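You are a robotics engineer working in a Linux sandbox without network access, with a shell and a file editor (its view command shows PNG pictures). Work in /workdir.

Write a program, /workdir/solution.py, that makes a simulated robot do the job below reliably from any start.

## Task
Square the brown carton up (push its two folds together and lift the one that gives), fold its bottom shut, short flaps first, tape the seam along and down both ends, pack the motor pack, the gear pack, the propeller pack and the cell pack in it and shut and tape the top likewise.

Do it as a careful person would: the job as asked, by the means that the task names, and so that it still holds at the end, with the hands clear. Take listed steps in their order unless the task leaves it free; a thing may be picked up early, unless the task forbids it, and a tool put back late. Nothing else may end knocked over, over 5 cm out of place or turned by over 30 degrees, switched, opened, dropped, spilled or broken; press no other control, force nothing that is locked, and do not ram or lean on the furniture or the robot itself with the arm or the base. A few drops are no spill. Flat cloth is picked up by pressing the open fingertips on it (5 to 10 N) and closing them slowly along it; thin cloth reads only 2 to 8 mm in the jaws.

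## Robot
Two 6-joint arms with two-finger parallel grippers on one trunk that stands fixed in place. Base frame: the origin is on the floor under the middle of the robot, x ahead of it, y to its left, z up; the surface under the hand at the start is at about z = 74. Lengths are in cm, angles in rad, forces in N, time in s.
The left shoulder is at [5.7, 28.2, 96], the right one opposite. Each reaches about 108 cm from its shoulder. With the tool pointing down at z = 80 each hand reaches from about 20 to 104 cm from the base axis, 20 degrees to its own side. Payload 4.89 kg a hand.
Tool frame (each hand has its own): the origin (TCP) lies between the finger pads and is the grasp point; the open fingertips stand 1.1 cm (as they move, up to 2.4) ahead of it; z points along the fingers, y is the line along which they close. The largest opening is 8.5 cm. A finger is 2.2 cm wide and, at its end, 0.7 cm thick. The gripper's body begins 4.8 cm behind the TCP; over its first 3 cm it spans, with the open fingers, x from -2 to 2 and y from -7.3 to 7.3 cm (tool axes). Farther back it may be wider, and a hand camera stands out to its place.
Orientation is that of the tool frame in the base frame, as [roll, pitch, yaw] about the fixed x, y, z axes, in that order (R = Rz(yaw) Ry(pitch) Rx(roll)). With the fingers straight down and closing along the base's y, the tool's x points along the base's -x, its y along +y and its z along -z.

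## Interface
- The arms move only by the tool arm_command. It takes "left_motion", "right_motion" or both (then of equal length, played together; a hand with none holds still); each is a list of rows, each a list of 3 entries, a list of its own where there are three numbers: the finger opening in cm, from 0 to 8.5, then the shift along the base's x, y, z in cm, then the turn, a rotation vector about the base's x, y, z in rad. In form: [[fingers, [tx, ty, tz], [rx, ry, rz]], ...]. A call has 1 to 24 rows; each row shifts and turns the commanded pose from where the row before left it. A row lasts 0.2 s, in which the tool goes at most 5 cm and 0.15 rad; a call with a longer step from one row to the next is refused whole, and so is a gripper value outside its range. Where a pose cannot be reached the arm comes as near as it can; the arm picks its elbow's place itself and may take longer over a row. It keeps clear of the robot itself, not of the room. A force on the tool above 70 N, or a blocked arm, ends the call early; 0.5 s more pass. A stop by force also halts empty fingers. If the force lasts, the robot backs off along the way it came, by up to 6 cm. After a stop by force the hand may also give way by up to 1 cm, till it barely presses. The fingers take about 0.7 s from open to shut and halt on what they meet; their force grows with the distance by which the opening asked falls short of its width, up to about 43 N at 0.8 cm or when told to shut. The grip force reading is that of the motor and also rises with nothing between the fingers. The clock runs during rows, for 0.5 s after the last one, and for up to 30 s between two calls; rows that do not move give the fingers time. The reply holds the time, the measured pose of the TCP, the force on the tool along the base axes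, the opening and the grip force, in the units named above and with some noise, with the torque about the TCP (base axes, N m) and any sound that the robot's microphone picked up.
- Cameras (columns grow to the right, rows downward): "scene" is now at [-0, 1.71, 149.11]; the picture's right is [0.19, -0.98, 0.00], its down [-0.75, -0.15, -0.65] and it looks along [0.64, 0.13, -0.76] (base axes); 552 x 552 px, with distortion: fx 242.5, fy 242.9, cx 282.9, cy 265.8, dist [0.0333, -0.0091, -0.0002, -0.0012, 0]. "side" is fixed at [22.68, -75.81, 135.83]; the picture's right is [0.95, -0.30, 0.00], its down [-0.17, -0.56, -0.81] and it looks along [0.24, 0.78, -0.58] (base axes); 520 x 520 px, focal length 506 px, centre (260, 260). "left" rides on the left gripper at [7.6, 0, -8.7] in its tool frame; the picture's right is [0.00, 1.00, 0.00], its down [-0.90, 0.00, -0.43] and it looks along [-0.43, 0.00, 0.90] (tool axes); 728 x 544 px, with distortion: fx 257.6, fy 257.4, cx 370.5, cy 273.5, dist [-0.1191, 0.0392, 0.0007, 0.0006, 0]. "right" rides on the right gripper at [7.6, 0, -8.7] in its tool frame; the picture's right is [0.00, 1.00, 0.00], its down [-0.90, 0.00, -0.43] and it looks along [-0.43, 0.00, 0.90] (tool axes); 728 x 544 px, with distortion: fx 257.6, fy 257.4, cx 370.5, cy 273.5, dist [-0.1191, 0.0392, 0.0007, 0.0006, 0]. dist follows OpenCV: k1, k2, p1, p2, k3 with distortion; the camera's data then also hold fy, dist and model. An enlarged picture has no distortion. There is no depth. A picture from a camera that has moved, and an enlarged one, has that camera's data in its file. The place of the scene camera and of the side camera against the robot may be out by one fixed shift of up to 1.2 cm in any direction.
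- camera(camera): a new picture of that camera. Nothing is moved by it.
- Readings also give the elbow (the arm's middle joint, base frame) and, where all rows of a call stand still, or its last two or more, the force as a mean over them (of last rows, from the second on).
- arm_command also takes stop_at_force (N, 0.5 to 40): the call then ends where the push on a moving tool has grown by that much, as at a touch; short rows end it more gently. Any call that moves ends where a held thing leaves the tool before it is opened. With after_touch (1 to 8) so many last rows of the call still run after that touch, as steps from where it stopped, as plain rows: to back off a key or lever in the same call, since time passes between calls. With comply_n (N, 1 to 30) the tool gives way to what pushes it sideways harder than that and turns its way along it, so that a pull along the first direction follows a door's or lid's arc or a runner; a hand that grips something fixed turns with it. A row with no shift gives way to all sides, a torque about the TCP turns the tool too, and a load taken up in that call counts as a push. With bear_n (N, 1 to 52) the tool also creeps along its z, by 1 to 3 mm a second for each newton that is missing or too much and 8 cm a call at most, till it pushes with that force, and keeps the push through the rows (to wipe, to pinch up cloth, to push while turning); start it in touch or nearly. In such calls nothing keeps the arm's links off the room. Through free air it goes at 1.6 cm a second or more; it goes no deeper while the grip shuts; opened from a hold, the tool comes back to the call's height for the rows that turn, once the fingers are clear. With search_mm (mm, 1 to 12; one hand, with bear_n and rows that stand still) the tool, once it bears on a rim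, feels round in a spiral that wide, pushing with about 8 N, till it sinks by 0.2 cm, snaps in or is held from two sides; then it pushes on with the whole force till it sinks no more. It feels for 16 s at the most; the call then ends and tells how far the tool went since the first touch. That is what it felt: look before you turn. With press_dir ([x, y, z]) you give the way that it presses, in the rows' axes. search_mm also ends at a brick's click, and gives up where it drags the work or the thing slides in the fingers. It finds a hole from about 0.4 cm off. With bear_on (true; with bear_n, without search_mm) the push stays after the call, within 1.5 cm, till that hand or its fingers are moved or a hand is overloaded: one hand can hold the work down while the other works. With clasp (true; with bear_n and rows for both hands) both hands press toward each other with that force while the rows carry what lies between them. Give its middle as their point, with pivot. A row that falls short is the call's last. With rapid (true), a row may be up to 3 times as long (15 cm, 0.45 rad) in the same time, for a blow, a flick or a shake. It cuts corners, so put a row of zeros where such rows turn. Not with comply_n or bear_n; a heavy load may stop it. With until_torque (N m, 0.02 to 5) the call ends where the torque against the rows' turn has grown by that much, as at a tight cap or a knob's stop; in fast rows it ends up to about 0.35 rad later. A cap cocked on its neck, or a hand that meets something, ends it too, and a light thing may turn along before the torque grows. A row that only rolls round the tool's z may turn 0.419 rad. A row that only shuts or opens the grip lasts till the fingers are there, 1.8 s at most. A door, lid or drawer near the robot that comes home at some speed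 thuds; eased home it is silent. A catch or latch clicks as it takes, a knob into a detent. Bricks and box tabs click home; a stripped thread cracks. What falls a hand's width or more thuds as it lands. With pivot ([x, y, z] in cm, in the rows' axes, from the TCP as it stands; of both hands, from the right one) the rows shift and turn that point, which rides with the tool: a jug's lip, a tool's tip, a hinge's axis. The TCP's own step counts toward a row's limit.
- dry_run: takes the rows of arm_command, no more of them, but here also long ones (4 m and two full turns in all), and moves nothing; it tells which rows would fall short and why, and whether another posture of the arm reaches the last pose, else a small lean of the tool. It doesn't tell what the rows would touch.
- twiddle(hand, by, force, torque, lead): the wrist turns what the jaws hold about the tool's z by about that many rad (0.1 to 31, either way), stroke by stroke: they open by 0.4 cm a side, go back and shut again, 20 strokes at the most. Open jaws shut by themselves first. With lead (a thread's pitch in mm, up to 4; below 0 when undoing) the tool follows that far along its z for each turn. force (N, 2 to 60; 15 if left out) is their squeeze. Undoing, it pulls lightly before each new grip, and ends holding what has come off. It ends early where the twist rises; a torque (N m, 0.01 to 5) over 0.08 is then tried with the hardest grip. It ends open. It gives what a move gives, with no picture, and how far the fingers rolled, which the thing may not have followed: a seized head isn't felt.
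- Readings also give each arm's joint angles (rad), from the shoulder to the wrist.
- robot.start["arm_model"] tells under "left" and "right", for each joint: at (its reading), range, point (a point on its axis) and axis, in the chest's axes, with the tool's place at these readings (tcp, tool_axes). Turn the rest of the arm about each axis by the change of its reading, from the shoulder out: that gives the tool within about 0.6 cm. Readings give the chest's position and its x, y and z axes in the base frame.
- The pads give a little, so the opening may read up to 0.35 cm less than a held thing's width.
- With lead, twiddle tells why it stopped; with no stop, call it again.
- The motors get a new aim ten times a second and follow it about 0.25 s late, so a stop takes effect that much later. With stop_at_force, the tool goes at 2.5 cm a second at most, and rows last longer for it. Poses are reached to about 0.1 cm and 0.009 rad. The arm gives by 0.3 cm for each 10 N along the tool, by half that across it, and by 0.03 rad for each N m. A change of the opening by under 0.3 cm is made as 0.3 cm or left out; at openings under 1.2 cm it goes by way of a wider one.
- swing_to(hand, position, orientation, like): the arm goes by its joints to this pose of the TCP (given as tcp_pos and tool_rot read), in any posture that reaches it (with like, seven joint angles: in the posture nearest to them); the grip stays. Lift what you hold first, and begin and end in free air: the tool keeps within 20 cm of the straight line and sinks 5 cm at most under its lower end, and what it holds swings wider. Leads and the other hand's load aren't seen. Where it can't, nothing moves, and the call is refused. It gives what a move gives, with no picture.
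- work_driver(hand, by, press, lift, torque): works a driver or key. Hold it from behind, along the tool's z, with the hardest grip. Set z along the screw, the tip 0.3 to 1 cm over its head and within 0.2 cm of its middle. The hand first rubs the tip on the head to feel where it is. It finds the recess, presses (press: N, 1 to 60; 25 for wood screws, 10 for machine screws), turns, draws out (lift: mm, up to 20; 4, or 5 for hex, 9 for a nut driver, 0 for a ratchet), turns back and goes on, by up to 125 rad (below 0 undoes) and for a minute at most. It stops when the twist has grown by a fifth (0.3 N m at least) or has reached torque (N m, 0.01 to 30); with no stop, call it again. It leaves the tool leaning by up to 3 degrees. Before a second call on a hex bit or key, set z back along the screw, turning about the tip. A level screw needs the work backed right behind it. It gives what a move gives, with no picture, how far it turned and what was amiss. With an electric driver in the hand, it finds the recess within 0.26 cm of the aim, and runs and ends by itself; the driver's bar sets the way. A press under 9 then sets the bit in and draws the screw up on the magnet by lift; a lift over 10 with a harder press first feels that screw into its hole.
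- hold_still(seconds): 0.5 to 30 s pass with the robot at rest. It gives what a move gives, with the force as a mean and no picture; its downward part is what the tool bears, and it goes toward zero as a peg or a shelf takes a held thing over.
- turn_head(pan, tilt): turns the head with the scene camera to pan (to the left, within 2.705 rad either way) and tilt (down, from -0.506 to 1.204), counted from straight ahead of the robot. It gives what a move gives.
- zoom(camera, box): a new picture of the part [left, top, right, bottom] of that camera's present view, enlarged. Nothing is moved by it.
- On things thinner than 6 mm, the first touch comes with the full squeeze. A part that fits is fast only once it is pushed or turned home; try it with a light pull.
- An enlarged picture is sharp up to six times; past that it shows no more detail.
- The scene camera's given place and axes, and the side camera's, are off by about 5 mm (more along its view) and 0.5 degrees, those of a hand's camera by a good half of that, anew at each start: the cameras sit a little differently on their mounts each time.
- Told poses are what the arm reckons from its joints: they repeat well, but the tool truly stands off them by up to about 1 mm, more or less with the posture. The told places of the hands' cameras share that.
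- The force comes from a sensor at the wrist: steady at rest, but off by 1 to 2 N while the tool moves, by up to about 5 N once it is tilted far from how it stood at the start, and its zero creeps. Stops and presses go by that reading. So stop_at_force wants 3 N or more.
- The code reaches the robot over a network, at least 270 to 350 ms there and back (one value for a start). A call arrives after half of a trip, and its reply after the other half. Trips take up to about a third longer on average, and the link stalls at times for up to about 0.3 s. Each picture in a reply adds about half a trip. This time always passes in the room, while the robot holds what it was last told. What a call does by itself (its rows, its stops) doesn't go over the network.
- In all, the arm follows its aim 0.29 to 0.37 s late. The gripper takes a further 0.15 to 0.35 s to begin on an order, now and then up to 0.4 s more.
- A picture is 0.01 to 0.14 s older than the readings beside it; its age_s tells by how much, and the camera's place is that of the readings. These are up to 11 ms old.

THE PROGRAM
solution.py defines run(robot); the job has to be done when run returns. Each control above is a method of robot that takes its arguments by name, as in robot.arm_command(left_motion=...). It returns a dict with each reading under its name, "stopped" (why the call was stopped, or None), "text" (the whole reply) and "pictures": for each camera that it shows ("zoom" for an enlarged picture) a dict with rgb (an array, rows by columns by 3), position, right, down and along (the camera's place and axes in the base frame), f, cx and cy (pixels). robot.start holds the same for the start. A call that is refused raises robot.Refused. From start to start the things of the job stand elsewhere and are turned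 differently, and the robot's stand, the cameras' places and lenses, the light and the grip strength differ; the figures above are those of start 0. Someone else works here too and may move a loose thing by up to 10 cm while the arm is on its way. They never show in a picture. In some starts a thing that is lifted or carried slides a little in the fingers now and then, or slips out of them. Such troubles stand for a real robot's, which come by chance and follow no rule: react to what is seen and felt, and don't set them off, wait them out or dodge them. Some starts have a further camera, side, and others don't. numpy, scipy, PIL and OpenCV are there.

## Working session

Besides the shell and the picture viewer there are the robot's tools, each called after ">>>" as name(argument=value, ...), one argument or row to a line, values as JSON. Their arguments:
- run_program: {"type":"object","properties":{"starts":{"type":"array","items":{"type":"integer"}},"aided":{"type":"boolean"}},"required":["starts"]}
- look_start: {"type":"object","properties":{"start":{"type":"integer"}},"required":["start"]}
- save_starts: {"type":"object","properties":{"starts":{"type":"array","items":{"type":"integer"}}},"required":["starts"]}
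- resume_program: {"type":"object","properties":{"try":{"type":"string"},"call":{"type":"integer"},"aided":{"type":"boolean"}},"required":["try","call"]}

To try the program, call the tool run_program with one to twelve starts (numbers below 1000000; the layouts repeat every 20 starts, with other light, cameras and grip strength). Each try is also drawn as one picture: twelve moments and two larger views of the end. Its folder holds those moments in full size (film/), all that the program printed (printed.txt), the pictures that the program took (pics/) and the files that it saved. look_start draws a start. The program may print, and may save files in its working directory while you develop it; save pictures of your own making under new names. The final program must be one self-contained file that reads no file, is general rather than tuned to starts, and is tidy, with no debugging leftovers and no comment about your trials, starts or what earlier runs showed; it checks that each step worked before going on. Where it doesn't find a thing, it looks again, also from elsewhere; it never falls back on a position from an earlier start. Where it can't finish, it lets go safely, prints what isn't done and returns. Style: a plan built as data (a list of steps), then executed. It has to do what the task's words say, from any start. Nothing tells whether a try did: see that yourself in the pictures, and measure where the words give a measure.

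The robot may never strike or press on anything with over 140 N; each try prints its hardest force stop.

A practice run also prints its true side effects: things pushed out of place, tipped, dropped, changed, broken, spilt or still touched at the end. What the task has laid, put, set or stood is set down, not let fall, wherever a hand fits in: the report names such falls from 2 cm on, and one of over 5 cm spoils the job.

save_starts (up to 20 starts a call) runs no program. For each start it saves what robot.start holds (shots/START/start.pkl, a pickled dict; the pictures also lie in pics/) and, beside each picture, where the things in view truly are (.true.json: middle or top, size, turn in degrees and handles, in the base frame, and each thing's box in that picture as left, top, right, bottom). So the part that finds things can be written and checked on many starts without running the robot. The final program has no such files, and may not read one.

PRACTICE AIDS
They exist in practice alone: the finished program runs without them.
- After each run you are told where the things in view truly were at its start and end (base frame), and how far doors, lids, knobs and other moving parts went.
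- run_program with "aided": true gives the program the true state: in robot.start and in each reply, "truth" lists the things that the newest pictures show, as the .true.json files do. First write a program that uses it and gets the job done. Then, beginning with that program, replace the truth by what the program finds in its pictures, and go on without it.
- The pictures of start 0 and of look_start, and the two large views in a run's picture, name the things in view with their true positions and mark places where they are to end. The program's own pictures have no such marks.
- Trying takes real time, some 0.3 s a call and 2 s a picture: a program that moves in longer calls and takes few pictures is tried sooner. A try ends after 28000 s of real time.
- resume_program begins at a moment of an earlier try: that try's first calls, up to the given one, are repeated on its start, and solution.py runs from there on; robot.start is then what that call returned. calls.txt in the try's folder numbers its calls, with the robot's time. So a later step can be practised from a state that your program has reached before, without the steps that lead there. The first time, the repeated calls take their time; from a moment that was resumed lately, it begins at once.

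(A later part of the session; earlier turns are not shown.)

```bash
cd /workdir; sed -n 1,470p src/d_job.py
```

```text
# ------------------------------------------------------------------ the carton's states

SPRUNG_BACK = {AJAR: [(0, 0, 0), (0, -6, -6), (0, -6, 6), (0, 6, -6), (28, 0, 0), (55, 0, 0), (84, 0, 0), (55, 27, 0),
                      (84, 27, 0)],
               1 + AJAR: [(90, 52, 0), (90, 52, 27), (90, 52, 52), (90, 88, 88)]}


class Carton:
    """Where the carton is, how often it has been rolled by a quarter, and how many pairs of flaps are folded."""

    def __init__(self, pose, turns=None, folds=0):
        self.pose, self.turns, self.folds = pose, turns, folds
        self.stages = min(folds, 2), max(folds - 2, 0)
        bottom, top = (UPRIGHT if stage == 2 else BOTTOM_UP for stage in self.stages)
        self.front, self.back, self.height, self.over = {
            None: (12.1, 12.1, 0, 1.3), 0: (bottom, top, LYING, LYING), 1: (LYING, LYING, top, bottom),
            2: (top, bottom, LYING, LYING), 3: (LYING, LYING, bottom, top)}[turns]
        self.length = 36.2 if turns is None else 21.7

    def at(self, pose, quarters=0):
        return Carton(pose, self.turns + quarters if quarters else self.turns, self.folds)

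    def folded(self, folds):
        return Carton(self.pose, self.turns, folds)

    def body(self):
        frame = self.pose @ shift(y=(self.front - self.back) / 2)
        return block(frame, self.length, self.front + self.back, self.height + self.over)

    def outline(self):
        """Points on its outline, in the frame that lies in the middle of its walls."""
        return np.array([(x * self.length / 2, y, z) for x in (-1, 0, 1) for y in (self.front, 0, -self.back)
                         for z in (self.over, -self.height)])

    def looks(self):
        """The ways in which it may look. Its corners never stay quite square, least of all just after squaring."""
        if self.turns is None:
            return [flat_carton_look()]
        looks = []
        for angle in (72, 79, 86) if self.turns == 0 else (87.5 if self.folds else 89.5,):
            skew = np.eye(4)
            skew[0, 2], skew[2, 2] = -cos(angle), sin(angle)
            frame = shift(z=self.height * sin(angle)) @ spin("x", 90 * self.turns) @ skew
            looks += [carton_look(self.stages, bends).placed(frame) for bends in SPRUNG_BACK.get(self.folds % 2, [()])]
        return looks

    def find(self, views, reach, swing, step, share):
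        """Flaps that are ajar are only guessed at, so less is asked of the fit then."""
        pose, fit = max((look.find(views, self.pose, reach, swing, step, share=share) for look in self.looks()),
                        key=lambda found: found[1])
        return pose, fit + 0.08 * (self.folds % 1 == AJAR)


# ------------------------------------------------------------------ the tape gun at work

class Roller:
    """Leads the gun by what its roller feels. A station is (x, z, pitch) in the frame of the carton's top.

    The tape sticks where the roller bears on it with some 4 N, and is heard to rip off the roll then.
    """

    def __init__(self, arms, top, grasp):
        self.arms, self.top, self.grasp = arms, top, grasp
        self.at, self.free, self.parted = None, np.zeros(3), False

    def move(self, *stations, step=0.8):
        self.arms.follow({"right": [taping_key(self.top, self.grasp, *at) for at in stations]}, step, 0.07)
        self.at = vec(*stations[-1])

    def push(self, normal):
        """The force with which a face bears on the roller; its normal is given as (x, z)."""
        return ((self.arms.force("right") - self.free) @ self.top[:3, :3])[::2] @ normal

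    def corrected(self, station, normal, force, stiffness):
        """The station, set deeper or less deep by what the push now lacks."""
        return vec(*station) - np.append(normal, 0) * np.clip((force - self.push(normal)) / stiffness, -0.35, 0.35)

    def settle(self, normal, force, stiffness):
        """Goes deeper till the push is there, or till a fair push grows no more because the carton gives way."""
        last = -math.inf
        for _ in range(12):
            push = self.push(normal)
            if push > force - 1 or 3.5 < push < last + 0.2:
                return
            self.move(self.corrected(self.at, normal, force, stiffness))
            last = push
        raise Failure("the roller found nothing firm to bear on")

    def tape_wall(self, end, start, stop, pitch):
        """Begins in the air, off the end wall."""
        normal, self.free = vec(end, 0), self.arms.force("right")
        for force in (6, 7.5, 9):
            self.arms.sounds.clear()
            self.move((end * (WALL + 0.3), start, pitch))
            self.settle(normal, force, 9)
            for z in np.linspace(start, stop, 4)[1:]:
                self.move(self.corrected((self.at[0], z, pitch), normal, force, 25))
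            if "rip" in self.arms.sounds:
                return
            self.move((end * (WALL + 1), stop, pitch), (end * (WALL + 1), start, pitch), step=1.5)
        raise Failure("the tape did not take hold on the carton's end")

    def climb(self):
        """Goes on up the first wall and over its edge; higher if the roller catches there."""
        for z in np.arange(ROLLER_RADIUS + 0.5, 4, 0.5):
            self.move((self.at[0], z, 93), (HALF_LENGTH - 0.5, z, 90))
            if self.push(vec(1, 0)) < 2.5:
                return
        raise Failure("the roller did not get over the carton's edge")

    def tape_top(self, *stations):
        normal = vec(0, 1)
        self.arms.sounds.clear()
        for x, pitch in stations:
            self.settle(normal, 6.5, 25)
            self.move(self.corrected((x, self.at[1], pitch), normal, 9, 45), step=1.0)
        self.parted |= "snap" in self.arms.sounds
        if "rip" not in self.arms.sounds:
            raise Failure("the tape did not stick to the flaps")

    def cut(self):
        """Steepens the gun till its blade parts the tape, and takes it off the carton."""
        x, z, _ = self.at
        for pitch in (43, 49, 55, 61, 68):
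            self.move((x - (pitch - 43) / 25, z, pitch))
            if "snap" in self.arms.sounds:
                self.move((x - 3, z, pitch), (x - 4, 4, 55), step=2.5)
                return
        raise Failure("the tape was not cut")


# ------------------------------------------------------------------ the job

HOME = {"left": (shift(42, 36, 120) @ leaning(180, 15), OPEN), "right": (shift(40, -48, 120) @ leaning(180, 15), OPEN)}
LIKE, FAINTLY_LIKE = 0.28, 0.18    # the least fit of a look that counts as the thing
TIGHT = -0.6    # the least room that will do, since balls overstate the hands
STACK, OVER_FLAPS = 8.2, 19    # how high the packs may be piled, and how high they are brought in
PACK_ENDS = dict(zip(PACKS, (1, -1, 1, -1)))    # they make two piles, one toward each end of the carton
CREEP = {BOTTOM_UP: shift(-1) @ spin("z", 5), UPRIGHT: shift()}    # how the carton gives way as its short flaps are folded
USUAL_GRIPS, GRIP_SPREAD = (33, -10, 33, 12), (2.5, 15, 2.5, 15)
USUAL_GUN, GUN_SPREAD = (26, 0, -15), (9, 6, 30)    # the hand's lean; how the gun is drawn back and turned


def viewing_key(point, distance, bearing, lean):
    """The key from which the hand's camera sees a point from so far, beside the fingers."""
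    return shift(*point) @ leaning(bearing, lean) @ shift(distance * sin(8) - 7.6, 0, 8.7 - distance * cos(8)), OPEN


def first_keys(leg):
    return {hand: keys[0] for hand, keys in leg.items()}


def lying_flat(name, pose):
    """The nearest pose in which a thing lies on the table, right side up."""
    return place(*spot_of(pose)) @ shift(z=-FALLEN_LOOKS[name].points[:, 2].min())


def lies_flat(name, pose):
    return apart(pose, lying_flat(name, pose), 10) < 0.1


class Job:
    """Things are where they were last seen or put, but those that are held or may have moved are unsure."""

    def __init__(self, robot):
        self.robot, self.arms = robot, Arms(robot)
        self.things, self.unsure, self.homes, self.places, self.carton = {}, set(), {}, {}, None
        self.held, self.grasp, self.picked_at = None, None, None
        self.stand = None    # where the carton belongs for the work in hand
        self.fallen_in = []    # packs that were found lying in the carton, once for each time
        self.spread = 0.0    # how far the long flaps have been bent outward
        self.mounts = {hand: (np.zeros(3), 0.0) for hand in HANDS}
        self.unloaded = None    # while the left hand holds the flaps down, what it read when it was free

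    # ---- what is in the way

    def fixtures(self, *but):
        return [body for name in BODIES if name in self.things and name not in (*but, *self.unsure)
                for body in BODIES[name](self.things[name])]

    def obstacles(self, *but):
        return self.fixtures(*but) + ([self.carton.body()] if self.carton else [])

    def surroundings(self, name):
        if name not in PACKS:
            return self.obstacles(name)
        middle, others = self.things[name][:3, 3], PACKS.keys() & self.things.keys() - {name, *self.unsure}
        return (self.fixtures("tray") + [pack_body(other, self.things[other]) for other in others]
                + container(self.things["tray"], 19, 25, 1.4, middle) + container(self.carton.pose, 21.7, 15.7, 15, middle))

    def table_room(self, points):
        return -distance_to([block(self.things["table"], *TABLE_SIZE, 100)], points).max()

    def above(self, key, height):
        """The key raised by so much, or as far as is needed to be above a carton that is close by."""
        if self.carton and distance_to([self.carton.body()], key[0][:3, 3]) < 5:
            height = max(height, TABLE + self.carton.height + self.carton.over + 5 - key[0][2, 3])
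        return raised(key, height)

    def travel(self, goals, *pace):
        self.arms.travel(goals, self.obstacles(), *pace)

    # ---- seeing

    def views(self, *cameras):
        arms = self.arms
        balls, views = {}, []
        for hand in HANDS:
            centres, radii = balls_of(hand, joints_for(hand, arms.pose(hand)[None]), vec(arms.width(hand)), arms.loads[hand])
            balls[hand] = np.column_stack([centres[0], radii])
        for camera in cameras:
            in_the_way = np.vstack([balls[hand][:WRIST_BALLS if hand == camera else None] for hand in HANDS])
            hulls = gripper_hulls(arms.pose(camera), arms.width(camera)) if camera in HANDS else ()
            views.append(View(self.robot.camera(camera=camera)["pictures"][camera], in_the_way, hulls))
            if camera in HANDS:
                views[-1].position -= arms.pose(camera)[:3, :3] @ self.mounts[camera][0]
        return views

    def calibrate(self, hand, picture):
        """The fingertips in a hand's picture show how far its camera is from where it is told to be."""
        pose = self.arms.pose(hand)
        seen, fit = fingertips_look(self.arms.width(hand)).find([View(picture)], pose, 1.0, 0, 0.16, rise=1.2)
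        if fit > max(LIKE, self.mounts[hand][1]):
            self.mounts[hand] = carried(np.linalg.inv(pose), seen[:3, 3]), fit

    def go_and_view(self, hands, point, distance, bearings, lean, leeway=(45, 10)):
        """Views of a point from these hands, each from about its bearing; none if there is no room for that."""
        def keys(farther, *settings):
            return {hand: viewing_key(point, distance + max(0, farther), *settings[2 * i:2 * i + 2]) for i, hand in enumerate(hands)}

        def room_of(*settings):
            return room_along([{hand: [key] for hand, key in keys(*settings).items()}], self.arms.keys, self.obstacles())

        def room_and_sight(*settings):
            lines = np.vstack([np.linspace(point, carried(pose, HAND_BALLS[0, :3]), 10)[2:] for pose, _ in keys(*settings).values()])
            return np.append(room_of(*settings), distance_to(screens, lines).clip(-1).min())

        screens = self.fixtures("tray", GUN) + container(self.carton.pose, 21.7, 15.7, self.carton.height + self.carton.over, point)
        settings, _ = search(room_and_sight, [0] + [value for bearing in bearings for value in (bearing, lean)],
                             [6, *leeway * len(hands)], 5, 30)
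        if room_of(*settings).min() < TIGHT:
            return []
        self.travel(keys(*settings))
        return self.views(*hands)

    def survey(self):
        arms = self.arms
        for hand in HANDS:
            self.calibrate(hand, self.robot.start["pictures"][hand])
        arms.follow({hand: [raised(key, max(0, 114 - key[0][2, 3]))] for hand, key in arms.keys.items()}, 4.9)
        arms.travel(HOME, [block(place(130, 0, 0), 180, 300, 28)])
        wanted = {"flat": (flat_carton_look(), place(60, -20, 90), 42, 100, 1.5),
                  "tray": (tray_look(), place(60, 15, 0), 35, 90, 2),
                  "leaflet": (leaflet_look(), place(75, -10, 0), 40, 70, 2.5),
                  "table": (table_look(), place(75, -15, 0), 39, 60, 3),
                  GUN: (LOOKS[GUN], place(65, -55, 0), 45, 100, 1.5)}
        for pan in (-0.2, -0.6, 0.2):
            self.robot.turn_head(pan=pan, tilt=0.9)
            views = self.views("scene", *HANDS)
            for name, (look, *search_range) in list(wanted.items()):
                pose, fit = look.find(views[:1], *search_range)
                if fit > LIKE:
                    closer, fit = look.find(views[1:], pose, 3, 5, 0.6)
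                    self.things[name] = closer if fit > LIKE else pose
                    del wanted[name]
            if not wanted:
                self.carton = Carton(self.things.pop("flat"))
                return
        raise Failure("not found: " + ", ".join(wanted))

    def see_carton(self, free=HANDS, in_doubt=False):
        """Looks from where the hands are. Unless that clearly shows the expected, the free ones also look from higher up."""
        carton, views = self.carton, self.views(*HANDS)
        pose, fit = carton.find(views, 6, 15, 1.0, 0.15)
        if in_doubt or fit < LIKE or apart(pose, carton.pose, 10) > 1.8:
            middle = carton.pose[:3, 3] + Z * (carton.height + carton.over)
            bearings = [yaw_of(carton.pose) + bearing for bearing in ((0, 180) if free == HANDS else (-105,))]
            views += self.go_and_view(free, middle, 36, bearings, 25)
            pose, fit = carton.find(views, 5, 12, 1.0, 0.3)
            if free == HANDS or self.held in PACKS:
                elsewhere, better = carton.find(views, 15, 45, 1.2, 0.3)
                pose, fit = (elsewhere, better) if better > fit + 0.03 else (pose, fit)
            if fit < 0.45 * LIKE:
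                raise Failure("the carton is not to be seen as it should be")
        self.carton = carton.at(pose)
        return apart(pose, carton.pose, 10)

    def see_carton_in_place(self, free=HANDS):
        change = self.see_carton(free)
        if apart(self.carton.pose, self.stand, 10) > 5:
            raise Failure("the carton has left its place")
        return change

    def clear_way_for(self, name):
        if name == GUN and self.unloaded is None:
            self.travel({"left": HOME["left"]})

    def search_for(self, name):
        """Looks from high above its last place, then round the carton, and at what it finds from two sides."""
        hand, look, last = [hand_for(name)], FALLEN_LOOKS[name], self.things[name][:3, 3]
        rests, unlike = (GUN_RESTS, self.fixtures(GUN)) if name == GUN else (PACK_RESTS, self.fixtures("tray"))
        self.unsure.add(name)
        self.clear_way_for(name)
        for point, reach in [(last, 14), (last, 32), *((point, 26) for point in carried(self.carton.pose, ring((0, 0, 0), 20, 4)))]:
            views = self.go_and_view(hand, vec(*point[:2], TABLE + 2), 45, [180], 0, (45, 22))
            pose, fit = look.find_fallen(views, point, reach, rests, unlike)
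            if fit < 0.5 * FAINTLY_LIKE:
                continue
            middle = carried(pose, look.points.mean(0))
            views = [view for bearing in (120, 240) for view in self.go_and_view(hand, middle, 30, [bearing], 15, (30, 20))]
            pose, fit = look.find_fallen(views, middle, 4, rests, unlike)
            if fit > FAINTLY_LIKE:
                flat, fit = LOOKS[name].find(views, lying_flat(name, pose), 1.5, 5, 0.4)
                self.things[name] = flat if fit > LIKE and apart(pose, flat, 12) < 2.6 else pose
                self.unsure.remove(name)
                return
        raise Failure(f"the {name} is not to be seen")

    def see_thing(self, name):
        """Looks from where the hand is, and searches unless that shows about the expected. Tells how far it has moved."""
        known = self.things[name]
        look, like = (LOOKS[name], LIKE) if name == GUN and lies_flat(name, known) else (FALLEN_LOOKS[name], FAINTLY_LIKE)
        pose, fit = look.find(self.views(hand_for(name)), known, 3, 10, 0.5, share=0.4)
        if name in self.unsure or fit < like or apart(pose, known, 5) > 2.8:
            self.search_for(name)
        else:
            self.things[name] = pose
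        return np.linalg.norm(carried(self.things[name] - known, look.points.mean(0)))

    def approach(self, legs_for, see):
        """Goes to where the legs begin, and again till a look from there shows nothing new."""
        change = math.inf
        for _ in range(5):
            legs = legs_for()
            self.travel(first_keys(next(iter(legs.values()))))
            if change < 2:
                return legs
            change = see()
        raise Failure("what the hands went for is not where they looked for it")

    # ---- taking, setting down and sliding things

    def grasps_with_room(self, name, pose, grasps):
        """Pairs of room and grasp, for a thing in this pose."""
        bodies = self.surroundings(name) + (gun_bodies(pose)[:2] if name == GUN else [])
        keys = [((pose @ grasp, openings(name, grasp)[0]), grasp) for grasp in grasps]
        return [(room_along([{hand_for(name): [key, backed(key, 5), self.above(backed(key, 5), 5)]}], self.arms.keys, bodies), grasp)
                for key, grasp in keys]

    def take(self, name, choose):
        """Grips a thing. Choose gives a grasp, and the room that it leaves, for where the thing lies now."""
        arms, hand = self.arms, hand_for(name)

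        def legs_for():
            self.grasp, room = choose()
            if room < TIGHT:
                raise Failure(f"there is no room to take the {name} where it lies")
            key = self.things[name] @ self.grasp, openings(name, self.grasp)[0]
            return {"above": {hand: [self.above(backed((key[0], OPEN), 5), 5)]}, "near": {hand: [backed(key, 5)]}, "down": {hand: [key]}}

        legs = self.approach(legs_for, lambda: self.see_thing(name))
        self.homes.setdefault(name, self.things[name])
        self.unsure.add(name)
        arms.follow_gently(legs["near"], 0.5, 8)
        if arms.follow(legs["down"], 0.5, stop_at_force=8) and apart(arms.pose(hand), legs["down"][hand][0][0], 0) > 0.6:
            raise Failure(f"the fingers met something on their way to the {name}")
        arms.grip(hand, openings(name, self.grasp)[1])
        if abs(arms.width(hand) - spans(name, self.grasp)[1]) > 0.6 or arms.width(hand) < arms.keys[hand][1] + 0.15:
            raise Failure(f"the fingers did not close on the {name}")
        self.held, self.picked_at, arms.loads[hand] = name, arms.keys[hand], load_of(name, self.grasp)

    def set_down(self, key, slack=3.0):
        """Lowers what is held till it bears on something, at most so far above the key, lets go of it and leaves."""
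        arms, name, hand = self.arms, self.held, hand_for(self.held)
        if not arms.follow({hand: [raised(key, -2.5)]}, 0.45, stop_at_force=8 if name == GUN else 4):
            raise Failure(f"there is nothing to set the {name} on")
        if arms.pose(hand)[2, 3] > key[0][2, 3] + slack:
            raise Failure(f"something is in the {name}'s way")
        self.things[name], self.held = arms.pose(hand) @ np.linalg.inv(self.grasp), None
        self.unsure.remove(name)
        arms.release(hand, openings(name, self.grasp)[0])
        near = backed(arms.keys[hand], 5)
        arms.follow({hand: [near, self.above(near, 5)]}, 3)

    def empty_hands(self):
        """Takes what is held back to where it came from."""
        if self.held and self.picked_at is None:
            self.lay_gun_down()
        elif self.held:
            self.travel({hand_for(self.held): raised(self.picked_at, 20)}, 3, 0.1)
            self.set_down(self.picked_at, 20)

    def drag(self, hand, outline, bodies, room_at, usual, spread):
        """Presses the shut fingers on what has this outline, and draws it by about the usual shift to where it has room.

        Gives the shift, or None if there is no room for any.
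        """
        arms, top = self.arms, vec(*outline.mean(0)[:2], outline[:, 2].max())

        def keys(x, y, bearing, lean):
            return [touching(shift(*top), at, leaning(bearing, lean), 0) for at in ((0, 0, 2), (0, 0, 0), (x, y, 0))]

        def room_of(x, y, *attitude):
            way, passing = keys(x, y, *attitude), np.vstack([outline + vec(x, y, 0) * share for share in (0.4, 0.7, 1)])
            return np.append(room_along([{hand: [self.above(way[0], 6), *way]}], arms.keys, bodies),
                             [room_at(shift(x, y)), 3 * distance_to(bodies, passing).min() + 1, self.table_room(passing[-len(outline):])])

        (x, y, *attitude), room = search(room_of, (*usual, 180, 5), (spread, spread, 60, 16))
        if room < TIGHT:
            return None
        near, *_ = keys(x, y, *attitude)
        self.travel({hand: self.above(near, 6)})
        arms.follow({hand: [near]})
        unloaded = arms.force(hand)
        if not arms.follow({hand: [raised(near, TABLE - top[2] - 2)]}, 0.3, stop_at_force=3):
            raise Failure(f"the {hand} hand found nothing to press on")
        arms.press(hand, 10, unloaded)
        arms.follow({hand: [(shift(x, y) @ arms.keys[hand][0], 0.0)]}, 0.8)
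        arms.follow({hand: [raised(arms.keys[hand], 1), self.above(arms.keys[hand], 8)]})
        return shift(x, y)

    def slide_free(self, name, grasps):
        """Draws a thing to where one of the grasps has room. Tells whether that could be done."""
        def room_at(by):
            return max(room.min() for room, _ in self.grasps_with_room(name, by @ pose, grasps))

        pose = self.things[name]
        by = self.drag(hand_for(name), carried(pose, FALLEN_LOOKS[name].points[::3]), self.surroundings(name),
                       room_at, (0, 0), 11 if name == GUN else 4)
        if by is not None:
            self.things[name] = by @ pose
            self.search_for(name)
        return by is not None

    def slide_tray(self, goal):
        for _ in range(3):
            tray = self.things["tray"]
            by, _ = difference(tray, goal)
            if np.linalg.norm(by) < 2.5:
                return
            self.drag("left", carried(tray, np.array(corners_of(19, 25, 1.4))), self.obstacles("tray"), lambda by: 5, by[:2], 0.1)
            pose, fit = LOOKS["tray"].find(self.go_and_view(["left"], goal[:3, 3], 45, [180], 0), goal, 22, 40, 2)
            if fit < LIKE:
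                raise Failure("the tray is not to be seen")
            self.things["tray"] = pose
        raise Failure("the tray does not slide to its place")

    def slide_tray_aside(self):
        if "tray" in self.places:
            self.homes.setdefault("tray", self.things["tray"])
            self.slide_tray(self.places["tray"])

    def slide_tray_back(self):
        """The carton, which stands there, is slid away first."""
        if "tray" in self.places:
            self.see_carton()
            outline = carried(self.carton.pose @ shift(z=self.carton.height), self.carton.outline())
            home = [block(self.homes["tray"], 19, 25, 20)]
            if distance_to(home, outline).min() < 2:
                by = self.drag("right", outline, self.fixtures(), lambda by: distance_to(home, carried(by, outline)).min() - 3,
                               difference(self.carton.pose, self.places["turning"])[0][:2], 12)
                if by is None:
                    raise Failure("there is no other place for the carton")
                self.carton = self.carton.at(by @ self.carton.pose)
                self.see_carton(in_doubt=True)
            self.slide_tray(self.homes["tray"])

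    # ---- choosing places
```

```bash
cd /workdir; sed -n 471,930p src/d_job.py
```

```text
    def standing_room(self, carton):
        """The carton's room among the other things, and on the table."""
        points = carried(carton.pose @ shift(z=carton.height), carton.outline())
        return vec(distance_to(self.fixtures(), points).min() - 1, self.table_room(points) + 1)

    def standing_up_room(self, gun, grasp, carton, keys, draw, turn):
        way = standing_keys(gun, grasp, draw, turn)
        return room_along([{"right": [raised(way[0], 8), *way[::2]]}], keys, self.fixtures(GUN) + [carton.body()],
                          {"right": load_of(GUN, grasp)})

    def working_room(self, height, x, y, yaw, gun_lean):
        pose, grasp = place(x, y, yaw), gun_grasp(gun_lean)
        crept = pose @ CREEP[height]
        bodies, holding = self.fixtures(GUN), {"right": load_of(GUN, grasp)}
        legs = [*short_flap_legs(pose, height).values(), *long_flap_legs(crept, height).values()]
        if height == UPRIGHT:    # packing needs reach, and some to spare
            legs.insert(0, {"left": [packing_key(shift(1.5, -2.5) @ pose, -1, OVER_FLAPS)]})
        return np.concatenate([self.standing_room(Carton(pose, 1)) - 2, room_along(legs, HOME, bodies),
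                               room_along(taping_outline(top_of(crept, height), grasp), HOME, bodies, holding)])

    def carrying_room(self, start, end, grips):
        bodies = carry_bodies(start, end)
        points = np.vstack([carried(body, start.outline()) for body in bodies])
        return np.append(room_along(carry_legs(bodies, grips).values(), HOME, self.fixtures()),
                         distance_to(self.fixtures(), points).min() - 1)

    def turning_room(self, x, y, yaw, *grips):
        stances = [Carton(place(x, y, yaw), turns, 2) for turns in (1, 2, 3)]
        return np.concatenate([self.standing_room(stance) for stance in stances]
                              + [self.carrying_room(stances[i], stances[i + 1], grips[4 * i:4 * i + 4]) for i in (0, 1)])

    def squaring_room(self, pose, lean, *grips):
        squared = Carton(pose, 0)
        return np.concatenate([room_along(squaring_legs(pose, lean).values(), HOME, self.fixtures()),
                               self.carrying_room(squared, squared.at(self.places["turning"], 1), grips)])

    def room_at_best_places(self):
        """The gun needs no room where it lies if it has to be fetched from there anyway."""
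        def gun_room(carton, lean, *standing):
            return self.standing_up_room(self.things[GUN], gun_grasp(lean), carton, HOME, *standing)

        def room_of(x, y, yaw, lean, *standing):
            room = self.working_room(height, x, y, yaw, lean)
            return np.append(room, gun_room(Carton(place(x, y, yaw), 1, 2), lean, *standing)) if in_reach else room

        rooms, in_reach = [], search(lambda *settings: gun_room(self.carton, *settings), USUAL_GUN, GUN_SPREAD, 5, 24)[1] > 0
        for name, height, yaw in (("bottom", BOTTOM_UP, 52), ("top", UPRIGHT, 57)):
            settings, room = search(room_of, (49, -19, yaw, *USUAL_GUN), (8, 11, 15, *GUN_SPREAD), 10)
            self.places[name] = place(*settings[:3])
            rooms.append(room)
        settings, room = search(self.turning_room, (*settings[:2], 92, *USUAL_GRIPS * 2), (9, 9, 15, *GRIP_SPREAD * 2), 12, 60)
        self.places["turning"] = place(*settings[:3])
        return min(room, *rooms)

    def choose_places(self):
        """If the tray is in the way, it gets a place farther from the table's edge for the time being."""
        tray, room = self.things["tray"], self.room_at_best_places()
        if room < -1.5:
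            self.things["tray"] = self.places["tray"] = shift(*20 * self.things["table"][:3, 0]) @ tray
            room, self.things["tray"] = self.room_at_best_places(), tray
        if room < -1.5:
            raise Failure("there is no room to work on the carton")

    # ---- squaring and turning

    def squeeze(self, free):
        """With what force the hands push the carton's ends together, given what they read when free."""
        return min(END[hand] * (self.arms.force(hand) - free[hand]) @ self.carton.pose[:3, 0] for hand in HANDS)

    def room_to_square(self, pose):
        (lean, *_), room = search(lambda *settings: self.squaring_room(pose, *settings),
                                  (15, *USUAL_GRIPS), (5, *GRIP_SPREAD), 5, 24)
        return lean, room

    def make_room(self):
        """Slides the flat carton to a better place if the hands could not square it up and lift it where it lies."""
        def room_at(x, y, yaw, *settings):
            flat = self.carton.at(place(x, y, yaw))
            return np.append(self.squaring_room(flat.pose, *settings), self.standing_room(flat))

        def legs_for():
            attitudes, _ = search(lambda *attitudes: room_along(sliding_legs(self.carton.pose, goal, attitudes).values(),
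                                                                HOME, self.fixtures()), (125, 25, 215, 25), (25, 10) * 2, 4, 20)
            return sliding_legs(self.carton.pose, goal, attitudes)

        arms = self.arms
        _, room = self.room_to_square(self.carton.pose)
        if room > 1:
            return
        settings, better = search(room_at, (*spot_of(self.places["turning"]), 15, *USUAL_GRIPS), (4, 5, 10, 5, *GRIP_SPREAD))
        if better < room + 0.5:
            return
        goal = place(*settings[:3])
        legs = self.approach(legs_for, self.see_carton)
        arms.follow(legs["near"])
        unloaded = {hand: arms.force(hand) for hand in HANDS}
        arms.follow(legs["down"], 0.6)
        for hand in HANDS:
            arms.press(hand, 6, unloaded[hand])
        deeper = {hand: arms.keys[hand][0][2, 3] - legs["slide"][hand][0][0][2, 3] for hand in HANDS}
        arms.follow({hand: [raised(key, deeper[hand]) for key in legs["slide"][hand]] for hand in HANDS}, 1.2)
        self.carton = self.carton.at(goal)
        arms.follow(legs["leave"])

    def square_up(self):
        def legs_for():
            lean, room = self.room_to_square(self.carton.pose)
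            if room < -1.5:
                raise Failure("there is no room where it lies")
            return squaring_legs(self.carton.pose, lean)

        arms, legs = self.arms, self.approach(legs_for, self.see_carton)
        arms.follow(legs["above"])
        arms.follow(legs["down"], 2.5)
        free = {hand: arms.force(hand) for hand in HANDS}
        arms.follow(legs["squeeze"], 0.5)
        if self.squeeze(free) < 12:
            raise Failure("the hands found no folds between them")
        arms.follow(legs["lift"], 0.6)
        if self.squeeze(free) > 10:
            arms.follow({hand: legs["lift"][hand][::-1] + legs["down"][hand] for hand in HANDS}, 0.8)
            raise Failure("the fold did not give")
        for name, step in (("raise", 1.3), ("make room", 4), ("overbend", 1.5), ("ease", 1.2)):
            arms.follow(legs[name], step)
        self.carton = Carton(self.carton.pose, 0)

    def carry(self, where, quarters):
        arms, pose = self.arms, self.places[where]

        def legs_for():
            start, end = self.carton, self.carton.at(pose, quarters)
            grips, _ = search(lambda *grips: self.carrying_room(start, end, grips), USUAL_GRIPS, GRIP_SPREAD, 5, 24)
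            return carry_legs(carry_bodies(start, end), grips)

        legs = self.approach(legs_for, self.see_carton)
        arms.follow(legs["beside"])
        free = {hand: arms.force(hand) for hand in HANDS}
        arms.follow(legs["near"], 1.0)
        arms.follow(legs["clasp"], 0.25)
        if self.squeeze(free) < 3:
            raise Failure("the hands found no carton between them")
        arms.follow(legs["carry"], 1.8, 0.1)
        self.carton = self.carton.at(pose, quarters)
        arms.follow(legs["let go"], 0.5)
        arms.follow(legs["leave"], 3)

    def ready_carton(self, where, folds):
        """Sees to it that the carton stands in this place. So many pairs of flaps stay folded from before."""
        self.empty_hands()
        self.stand = self.places[where]
        if self.carton.folds > folds:
            self.carton = self.carton.folded(math.ceil(self.carton.folds) - AJAR)
        if apart(self.carton.pose, self.stand, 10) > 3:
            self.carry(where, 0)

    # ---- folding

    def fold_short_flaps(self):
        arms = self.arms
        legs = self.approach(lambda: short_flap_legs(self.carton.pose, self.carton.height), self.see_carton_in_place)
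        if self.carton.folds % 2 > 1:    # they are under the long ones already
            return
        arms.follow(legs["above"])
        unloaded = arms.force("left")
        arms.follow_gently(legs["down"], 0.5)
        self.carton = self.carton.folded(int(self.carton.folds) + AJAR)
        if arms.follow(legs["fold"], 0.5, stop_at_force=20):
            arms.follow({hand: legs["down"][hand] + legs["above"][hand] for hand in HANDS}, 2)
            self.spread_long_flaps()
            raise Failure("they caught on the long ones")
        self.carton = self.carton.folded(int(self.carton.folds) + 1)
        arms.follow_gently(legs["take over"], 0.5)
        arms.press("left", 7, unloaded, 0.8)
        arms.follow(legs["leave"])
        self.carton = self.carton.at(self.carton.pose @ CREEP[self.carton.height])

    def spread_long_flaps(self):
        """A little farther each time."""
        self.spread += 0.5
        legs = self.approach(lambda: spreading_legs(self.carton.pose, self.carton.height, self.spread), self.see_carton)
        for leg in legs.values():
            self.arms.follow_gently(leg, 0.5, 10)

    def fold_long_flaps(self):
        arms = self.arms
        legs = self.approach(lambda: long_flap_legs(self.carton.pose, self.carton.height), lambda: self.see_carton(["right"]))
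        arms.follow(legs["first above"])
        arms.follow_gently(legs["first"], 0.5, 35)
        arms.follow(legs["make room"])
        arms.follow_gently(legs["first down"], 0.5, 35)
        self.carton, self.unloaded = self.carton.folded(int(self.carton.folds) + AJAR), arms.force("left")
        arms.follow_gently(legs["second"], 0.5, 35)
        arms.follow(legs["leave"])
        arms.press("left", 12, self.unloaded)
        self.carton = self.carton.folded(int(self.carton.folds) + 1)

    # ---- handling the tape gun

    def see_grasp(self):
        """Looks at how the gun sits in the fingers now."""
        grasp, fit = grasp_seen(self.views("right")[0], self.arms.pose("right"), self.grasp)
        if fit < 0.35:
            raise Failure("the gun does not sit in the fingers as it should")
        self.grasp, self.arms.loads["right"] = grasp, load_of(GUN, grasp)

    def standing_way(self, gun, grasp):
        """The best draw and turn for standing the gun up from this pose, and the room that they leave."""
        return search(lambda *standing: self.standing_up_room(gun, grasp, self.carton, self.arms.keys, *standing),
                      USUAL_GUN[1:], GUN_SPREAD[1:], 4, 20)

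    def taping_grasp(self):
        """The grasp by which the gun is best stood up and used, and the room that it has for being stood up."""
        keys, gun, top = self.arms.keys, self.things[GUN], top_of(self.carton.pose, self.carton.height)

        def room_of(lean, *standing):
            grasp = gun_grasp(lean)
            return np.append(self.standing_up_room(gun, grasp, self.carton, keys, *standing),
                             room_along(taping_outline(top, grasp), keys, self.fixtures(GUN), {"right": load_of(GUN, grasp)}))

        grasp = gun_grasp(search(room_of, USUAL_GUN, GUN_SPREAD, 5, 24)[0][0])
        return grasp, self.standing_way(gun, grasp)[1] if lies_flat(GUN, gun) else -math.inf

    def best_rest(self, grasp, at_home):
        """Where the gun, held by this grasp, is best laid down, and the room for that."""
        def room_of(x, y, yaw):
            rest, keys = place(x, y, yaw), self.arms.keys
            way, outline = gun_laying_keys(rest, grasp), carried(rest, FALLEN_LOOKS[GUN].points[::3])
            room = room_along([{"right": [raised(way[0], 7), *way[::2], backed(way[-1], 5)]}], keys, self.obstacles(GUN))
            if at_home:
                return room
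            return np.concatenate([room, [distance_to(self.obstacles(GUN), outline).min() - 3, self.table_room(outline) - 1],
                                   self.standing_up_room(rest, gun_grasp(USUAL_GUN[0]), self.carton, keys, *USUAL_GUN[1:])])

        spot, room = search(room_of, spot_of(self.homes.get(GUN, self.things[GUN])), [0.1] * 3 if at_home else (22, 12, 35), 6, 24)
        return place(*spot), room

    def move_gun(self, at_home):
        """Takes it however it lies, and lays it right side up where it belongs, or else where it can be stood up."""
        def choose():
            room, grasp = max(self.grasps_with_room(GUN, self.things[GUN], grasps), key=lambda entry: merit(entry[0]))
            return grasp, room.min()

        self.clear_way_for(GUN)
        grasps = [grasp for grasp in grasps_of(GUN, self.things[GUN]) if self.best_rest(grasp, at_home)[1] > 0]
        if not grasps or choose()[1] < TIGHT and not self.slide_free(GUN, grasps):
            raise Failure("the hand cannot get at the gun's handle")
        self.take(GUN, choose)
        rest, _ = self.best_rest(self.grasp, at_home)
        way = gun_laying_keys(rest, self.grasp)
        self.arms.follow({"right": [raised(self.arms.keys["right"], 9)]}, 2)
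        self.travel({"right": raised(way[0], 7)}, 3, 0.1)
        self.arms.follow({"right": [raised(way[0], 3), *way[1:-1]]}, 1.2, 0.06)
        self.set_down(way[-1])
        self.things[GUN] = rest
        self.see_thing(GUN)

    def ready_gun(self):
        """Sees to it that the gun lies flat where the right hand can stand it up."""
        for _ in range(5):
            try:
                self.empty_hands()
                if GUN in self.unsure:
                    self.search_for(GUN)
                if self.taping_grasp()[1] > TIGHT:
                    return
                self.move_gun(at_home=False)
            except Slip as slip:
                print(f"Could not lay the tape gun down: {slip}.")
                self.withdraw(["right"])
        raise Failure("the tape gun does not come to lie as it should")

    def take_gun(self):
        arms = self.arms
        self.take(GUN, self.taping_grasp)
        self.see_grasp()
        self.picked_at = None
        standing, _ = self.standing_way(self.things[GUN], self.grasp)
        arms.follow({"right": standing_keys(arms.pose("right") @ np.linalg.inv(self.grasp), self.grasp, *standing)}, 2, 0.1)
        arms.follow({"right": [raised(arms.keys["right"], 3)]})

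    def lay_gun_down(self):
        """Where it belongs if it can be laid there from hanging, else where it was taken from."""
        for rest in (self.homes[GUN], self.things[GUN]):
            standing, room = self.standing_way(rest, self.grasp)
            if room > TIGHT:
                break
        self.travel({"right": raised(standing_keys(rest, self.grasp, *standing)[-1], 3)}, 3, 0.1)
        try:
            self.see_grasp()
            doubt = 0
        except Failure:
            doubt = 9    # the gun is levelled this much higher, and the table then rights it in the fingers
        way = standing_keys(rest, self.grasp, *standing)
        if self.arms.follow({"right": [raised(key, doubt) for key in way[::-1]] + way[:1]}, 2, 0.1, stop_at_force=20):
            self.arms.release("right", OPEN)
            raise Slip("the tape gun came to bear too early")
        self.set_down((rest @ self.grasp, 0.0))
        self.things[GUN] = rest

    def put_gun_back(self):
        """Fetches it if it then lies out of its place."""
        self.empty_hands()
        self.see_thing(GUN)
        for _ in range(3):
            if apart(self.homes[GUN] @ shift(9), self.things[GUN] @ shift(9), 8) < 3.5:
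                return
            self.move_gun(at_home=lies_flat(GUN, self.things[GUN]))
        raise Failure("the tape gun does not stay in its place")

    # ---- taping

    def see_seam(self):
        self.see_carton(["right"], np.linalg.norm(difference(self.carton.pose, self.arms.pose("right"))[0][:2]) > 15)

    def hold_flaps(self, hold):
        arms = self.arms
        if self.unloaded is None:
            self.travel({"left": raised(hold, 4)})
        arms.follow({"left": [raised(arms.keys["left"], 2.5), raised(hold, 2.5), raised(hold, 0.5)]}, 2.5)
        self.unloaded = arms.force("left")
        arms.follow({"left": [raised(hold, -0.2)]}, 0.4)
        arms.press("left", 8, self.unloaded)

    def tape(self):
        arms, top = self.arms, top_of(self.carton.pose, self.carton.height)
        if self.unloaded is None:
            self.hold_flaps(seam_hold_key(top))
        self.travel({"right": taping_key(top, self.grasp, 14, 4, 87)}, 3, 0.1)
        self.see_grasp()
        roller = Roller(arms, top, self.grasp)
        roller.move((14, 3, 90), (WALL + 1.2, -TAPE_LEG, 95), step=2.5)
        arms.press("left", 12, self.unloaded)
        roller.tape_wall(1, -TAPE_LEG, -0.6, 95)
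        roller.climb()
        arms.press("left", 8, self.unloaded)
        roller.tape_top((9.2, 89), (7.6, 87), (6, 86))
        self.hold_flaps(lane_hold_key(top))
        roller.tape_top((4, 79), (2, 73), (-1, 70), (-4, 67), (-7, 57), (-9.8, 47))
        height = roller.at[1]
        arms.press("left", 13, self.unloaded)
        roller.move((-11.3, height + 0.2, 45), (-12.4, height - 0.1, 40), (-WALL - 1.4, 0.2, 36), (-WALL - 1.4, -1.2, 35))
        roller.tape_wall(-1, -1.2, -TAPE_LEG, 35)
        roller.cut()
        arms.follow({"left": [raised(arms.keys["left"], 2), raised(backed(arms.keys["left"], 8), 6)]})
        self.unloaded = None
        if roller.parted:
            raise Failure("the strip has parted on the seam")

    def check_tape(self):
        """Each hand looks at its half of the seam and at its end wall. The tape differs from the card in hue, or it gleams."""
        top = top_of(self.carton.pose, self.carton.height)
        for hand in HANDS:
            end = END[hand]
            views = self.go_and_view([hand], carried(top, vec(16 * end, 0, -1)), 24, [yaw_of(top) + 90 - 90 * end], 12, (12, 10))
            if not views:
                raise Failure(f"the {hand} hand has no room to look at it")
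            top = top_of(self.carton.find(views, 3, 8, 0.8, 0.15)[0], self.carton.height)
            for part, points in (("seam", [(end * x, 0, 0) for x in (1, 3.5, 6, 8.5)]),
                                 ("end", [(end * 10.7, 0, -z) for z in (2.2, 3.1, 4)])):
                left, *lane, right = (views[0].shades(carried(top, np.array(points) + Y * y))
                                      for y in (-5, -1.6, -0.8, 0, 0.8, 1.6, 5))
                redder, brighter = (np.array(lane) - (left + right) / 2).transpose(1, 0, 2)
                if np.any((abs(redder) + np.maximum(0, brighter) > 0.06).sum(0) < 2):
                    raise Failure(f"the tape is missing on the {hand} {part}")

    # ---- packing

    def pack_grasp(self, name):
        """The best grasp, and its room. One across the pack's width and with little turning to the carton is preferred."""
        def worth(room, grasp):
            _, turn = difference(self.things[name] @ grasp, self.carton.pose @ leaning(90 + 90 * PACK_ENDS[name], 0))
            return merit(room) - np.linalg.norm(turn) / 3 - spans(name, grasp)[1] / 2 - 100 * (room.min() < TIGHT)

        pose = self.things[name]
        room, grasp = max(self.grasps_with_room(name, pose, grasps_of(name, pose)), key=lambda entry: worth(*entry))
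        return grasp, room.min()

    def is_packed(self, name):
        x, y, z = carried(np.linalg.inv(self.carton.pose) @ self.things[name], LOOKS[name].points).T
        return abs(x).max() < HALF_LENGTH + 0.7 and abs(y).max() < HALF_WIDTH + 0.7 and z.max() < 2 * BOARD + STACK

    def tip_over(self, name):
        """Leans a pack that stands on edge till it comes to lie flat."""
        arms = self.arms
        self.take(name, lambda: self.pack_grasp(name))
        (pose, opening), (_, across, height) = arms.keys["left"], spans(name, self.grasp)
        ways = [(pose @ about((0, side * across / 2, finger_reach(across) + height - 3), spin("x", 42 * side)), opening) for side in (1, -1)]
        key = max(ways, key=lambda key: merit(room_along([{"left": [key]}], arms.keys, self.surroundings(name))))
        arms.follow({"left": [raised(arms.keys["left"], 2), raised(key, 2)]}, 1.5)
        self.set_down(key)
        self.search_for(name)

    def ready_pack(self, name):
        """Looks at this pack and those that follow it, and sees to it that this one lies flat and free."""
        self.empty_hands()
        tray = self.things["tray"]
        views = self.go_and_view(["left"], tray[:3, 3], 36, [180], 0)
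        for other in set(list(PACKS)[list(PACKS).index(name):]) - self.unsure:
            pose, fit = LOOKS[other].find(views, tray @ shift(z=0.4 + SIZES[other][2] / 2), 20, 90, 1)
            self.things[other] = pose if fit > FAINTLY_LIKE else self.things.get(other, tray)
            if fit <= FAINTLY_LIKE:
                self.unsure.add(other)
        if name in self.unsure:
            self.search_for(name)
        for _ in range(3):
            grasp, room = self.pack_grasp(name)
            if room > TIGHT and spans(name, grasp)[2] > 4:
                self.tip_over(name)
            elif room > TIGHT or not self.slide_free(name, grasps_of(name, self.things[name])):
                return

    def pack(self, name):
        """One that has fallen into the carton is laid properly too, if the fingers can get at it."""
        def key_at(height):
            return packing_key(self.carton.pose, PACK_ENDS[name], height, spans(name, self.grasp)[1])

        if self.is_packed(name):
            self.fallen_in.append(name)
            if self.pack_grasp(name)[1] < TIGHT or self.fallen_in.count(name) > 2:
                return
        self.take(name, lambda: self.pack_grasp(name))
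        self.arms.follow({"left": [self.above(self.arms.keys["left"], 7)]})
        self.approach(lambda: {"above": {"left": [key_at(OVER_FLAPS)]}}, lambda: self.see_carton_in_place(["right"]))
        self.arms.follow_gently({"left": [key_at(STACK)]}, 0.5, 8)
        self.set_down(key_at(0), STACK - SIZES[name][2])
        self.see_thing(name)
        if not self.is_packed(name):
            raise Failure(f"the {name} does not lie in the carton")

    # ---- after a failure, and at the end

    def withdraw(self, hands):
        """Opens the hands that hold nothing, and takes them up and away from the work."""
        def way_out(hand):
            key = arms.keys[hand]
            ways = [[raised(backed(key, back / 3), 1.5), self.above(backed(key, back), up)] for back, up in ((4, 9), (0, 9), (0, 1.5))]
            return max(ways, key=lambda way: min(0, room_along([{hand: way[1:]}], arms.keys, self.obstacles()).min()))

        arms = self.arms
        arms.resume_from_reading(HANDS)
        lost = self.held and not arms.holds(hand_for(self.held))
        if lost:
            self.things[self.held], self.held = arms.pose(hand_for(self.held)), None
        for hand in hands:
            if hand == "left":
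                self.unloaded = None
            if not arms.holds(hand):
                arms.grip(hand, min(OPEN, arms.width(hand) + 1.5))
        arms.follow({hand: way_out(hand) for hand in hands}, 2)
        if lost and self.unloaded is None:    # in its fall it may have pushed the carton
            with suppress(Failure):
                self.see_carton(in_doubt=True)

    def let_go(self):
        self.empty_hands()
        self.withdraw(HANDS)

    def go_home(self):
        self.travel(HOME)
```

```bash
cd /workdir; cat src/e_plan.py; cat dev/build.py
```

```text
# ------------------------------------------------------------------ the plan

class Step:
    """After a failure these hands withdraw, and the plan goes on so many steps further back."""

    def __init__(self, what, action, *arguments, hands=HANDS, back=0, needed=True):
        self.what, self.action, self.arguments = what, action, arguments
        self.hands, self.back, self.needed = hands, back, needed


def closing(end, folds):
    return [Step(f"have the carton in its place for the {end}", Job.ready_carton, end, folds),
            Step(f"have the tape gun at hand for the {end}", Job.ready_gun),
            Step(f"fold the {end}'s short flaps", Job.fold_short_flaps, back=2),
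            Step(f"fold the {end}'s long flaps", Job.fold_long_flaps, back=3),
            Step(f"have the tape gun at hand while holding the {end}", Job.ready_gun, back=4),
            Step(f"see where the {end}'s seam lies", Job.see_seam, back=5),
            Step(f"take the tape gun for the {end}", Job.take_gun, hands=["right"], back=2),
            Step(f"tape the {end}", Job.tape, hands=["right"], back=3),
            Step(f"put the tape gun back after the {end}", Job.put_gun_back, hands=["right"], needed=False),
            Step(f"check the {end}'s tape", Job.check_tape, back=9)]


def packing(name):
    return [Step(f"have the carton in its place for the {name}", Job.ready_carton, "top", 2),
            Step(f"have the {name} at hand", Job.ready_pack, name, hands=["left"]),
            Step(f"pack the {name}", Job.pack, name, hands=["left"], back=2)]


PLAN = [
    Step("find the things", Job.survey),
    Step("choose where to work", Job.choose_places),
    Step("slide the tray aside if it is in the way", Job.slide_tray_aside),
    Step("make room round the flat carton", Job.make_room),
    Step("square the carton up", Job.square_up, back=1),
    Step("turn it bottom up", Job.carry, "turning", 1),
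    *closing("bottom", 0),
    Step("take the carton to where it can be turned", Job.carry, "turning", 0),
    Step("lay it on its side", Job.carry, "turning", 1),
    Step("stand it upright", Job.carry, "turning", 1),
    *(step for name in PACKS for step in packing(name)),
    *closing("top", 2),
    Step("slide the tray back if it was moved", Job.slide_tray_back, needed=False),
    Step("take the hands clear", Job.go_home),
]
TRIES = 5


def run(robot):
    job, number, failures, undone = Job(robot), 0, [0] * len(PLAN), []
    while number < len(PLAN):
        step = PLAN[number]
        try:
            step.action(job, *step.arguments)
            number += 1
        except (Failure, robot.Refused) as failure:
            print(f"Could not {step.what}: {failure}.")
            failures[number] += 1
            with suppress(Failure, robot.Refused):
                job.withdraw(step.hands)
            if failures[number] < TRIES:
                number -= step.back
                continue
            with suppress(Failure, robot.Refused):
                job.let_go()
            given_up = PLAN[number:] if step.needed else [step]
            undone += [step.what for step in given_up]
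            number += len(given_up)
    print("Not done: " + "; ".join(undone) + "." if undone else "Done.")
"""build.py final | dev [run=DIR] [first=N] [last=N] [v=N] [snaps=1,2] [extra=file]"""
import sys,glob
src=''.join(open(f).read() for f in sorted(glob.glob('/workdir/src/*.py')))
if sys.argv[1]=='dev':
    o=dict(a.split('=') for a in sys.argv[2:]); first=int(o.get('first',0)); call,state=0,''
    if first:
        f=glob.glob(f"/workdir/runs/{o['run']}*/**/state{o.get('state',first)}.txt",recursive=True)[0]; call,state=open(f).read().split(); print('resume',f.split('/')[3],call)
    call=o.get('call',call)
    import pickle
    table=pickle.load(open(f"/workdir/dev/lay{int(f.split('/')[3].split('start')[1])%20}.pkl",'rb'))['table'] if first else None
    sn=o.get('snaps','')
    src+=open('/workdir/dev/tail.py').read()+f"\nTABLE_SPOT={table and tuple(map(float,table))}\nLOST={o.get('lost','').replace('_',' ')!r}\nQUIET={o.get('quiet',1)}\nCHEAT={o.get('cheat',0)}\nFIRST,LAST,CALL,VERBOSE,SNAPS,STATE={first},{o.get('last',99)},{call},{o.get('v',1)},{'range(2,99)' if sn=='all' else '['+sn+']'},{state!r}\n"
    if 'extra' in o: src+=open('/workdir/dev/'+o['extra']).read()
open('/workdir/solution.py','w').write(src); compile(src,'solution.py','exec')
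```

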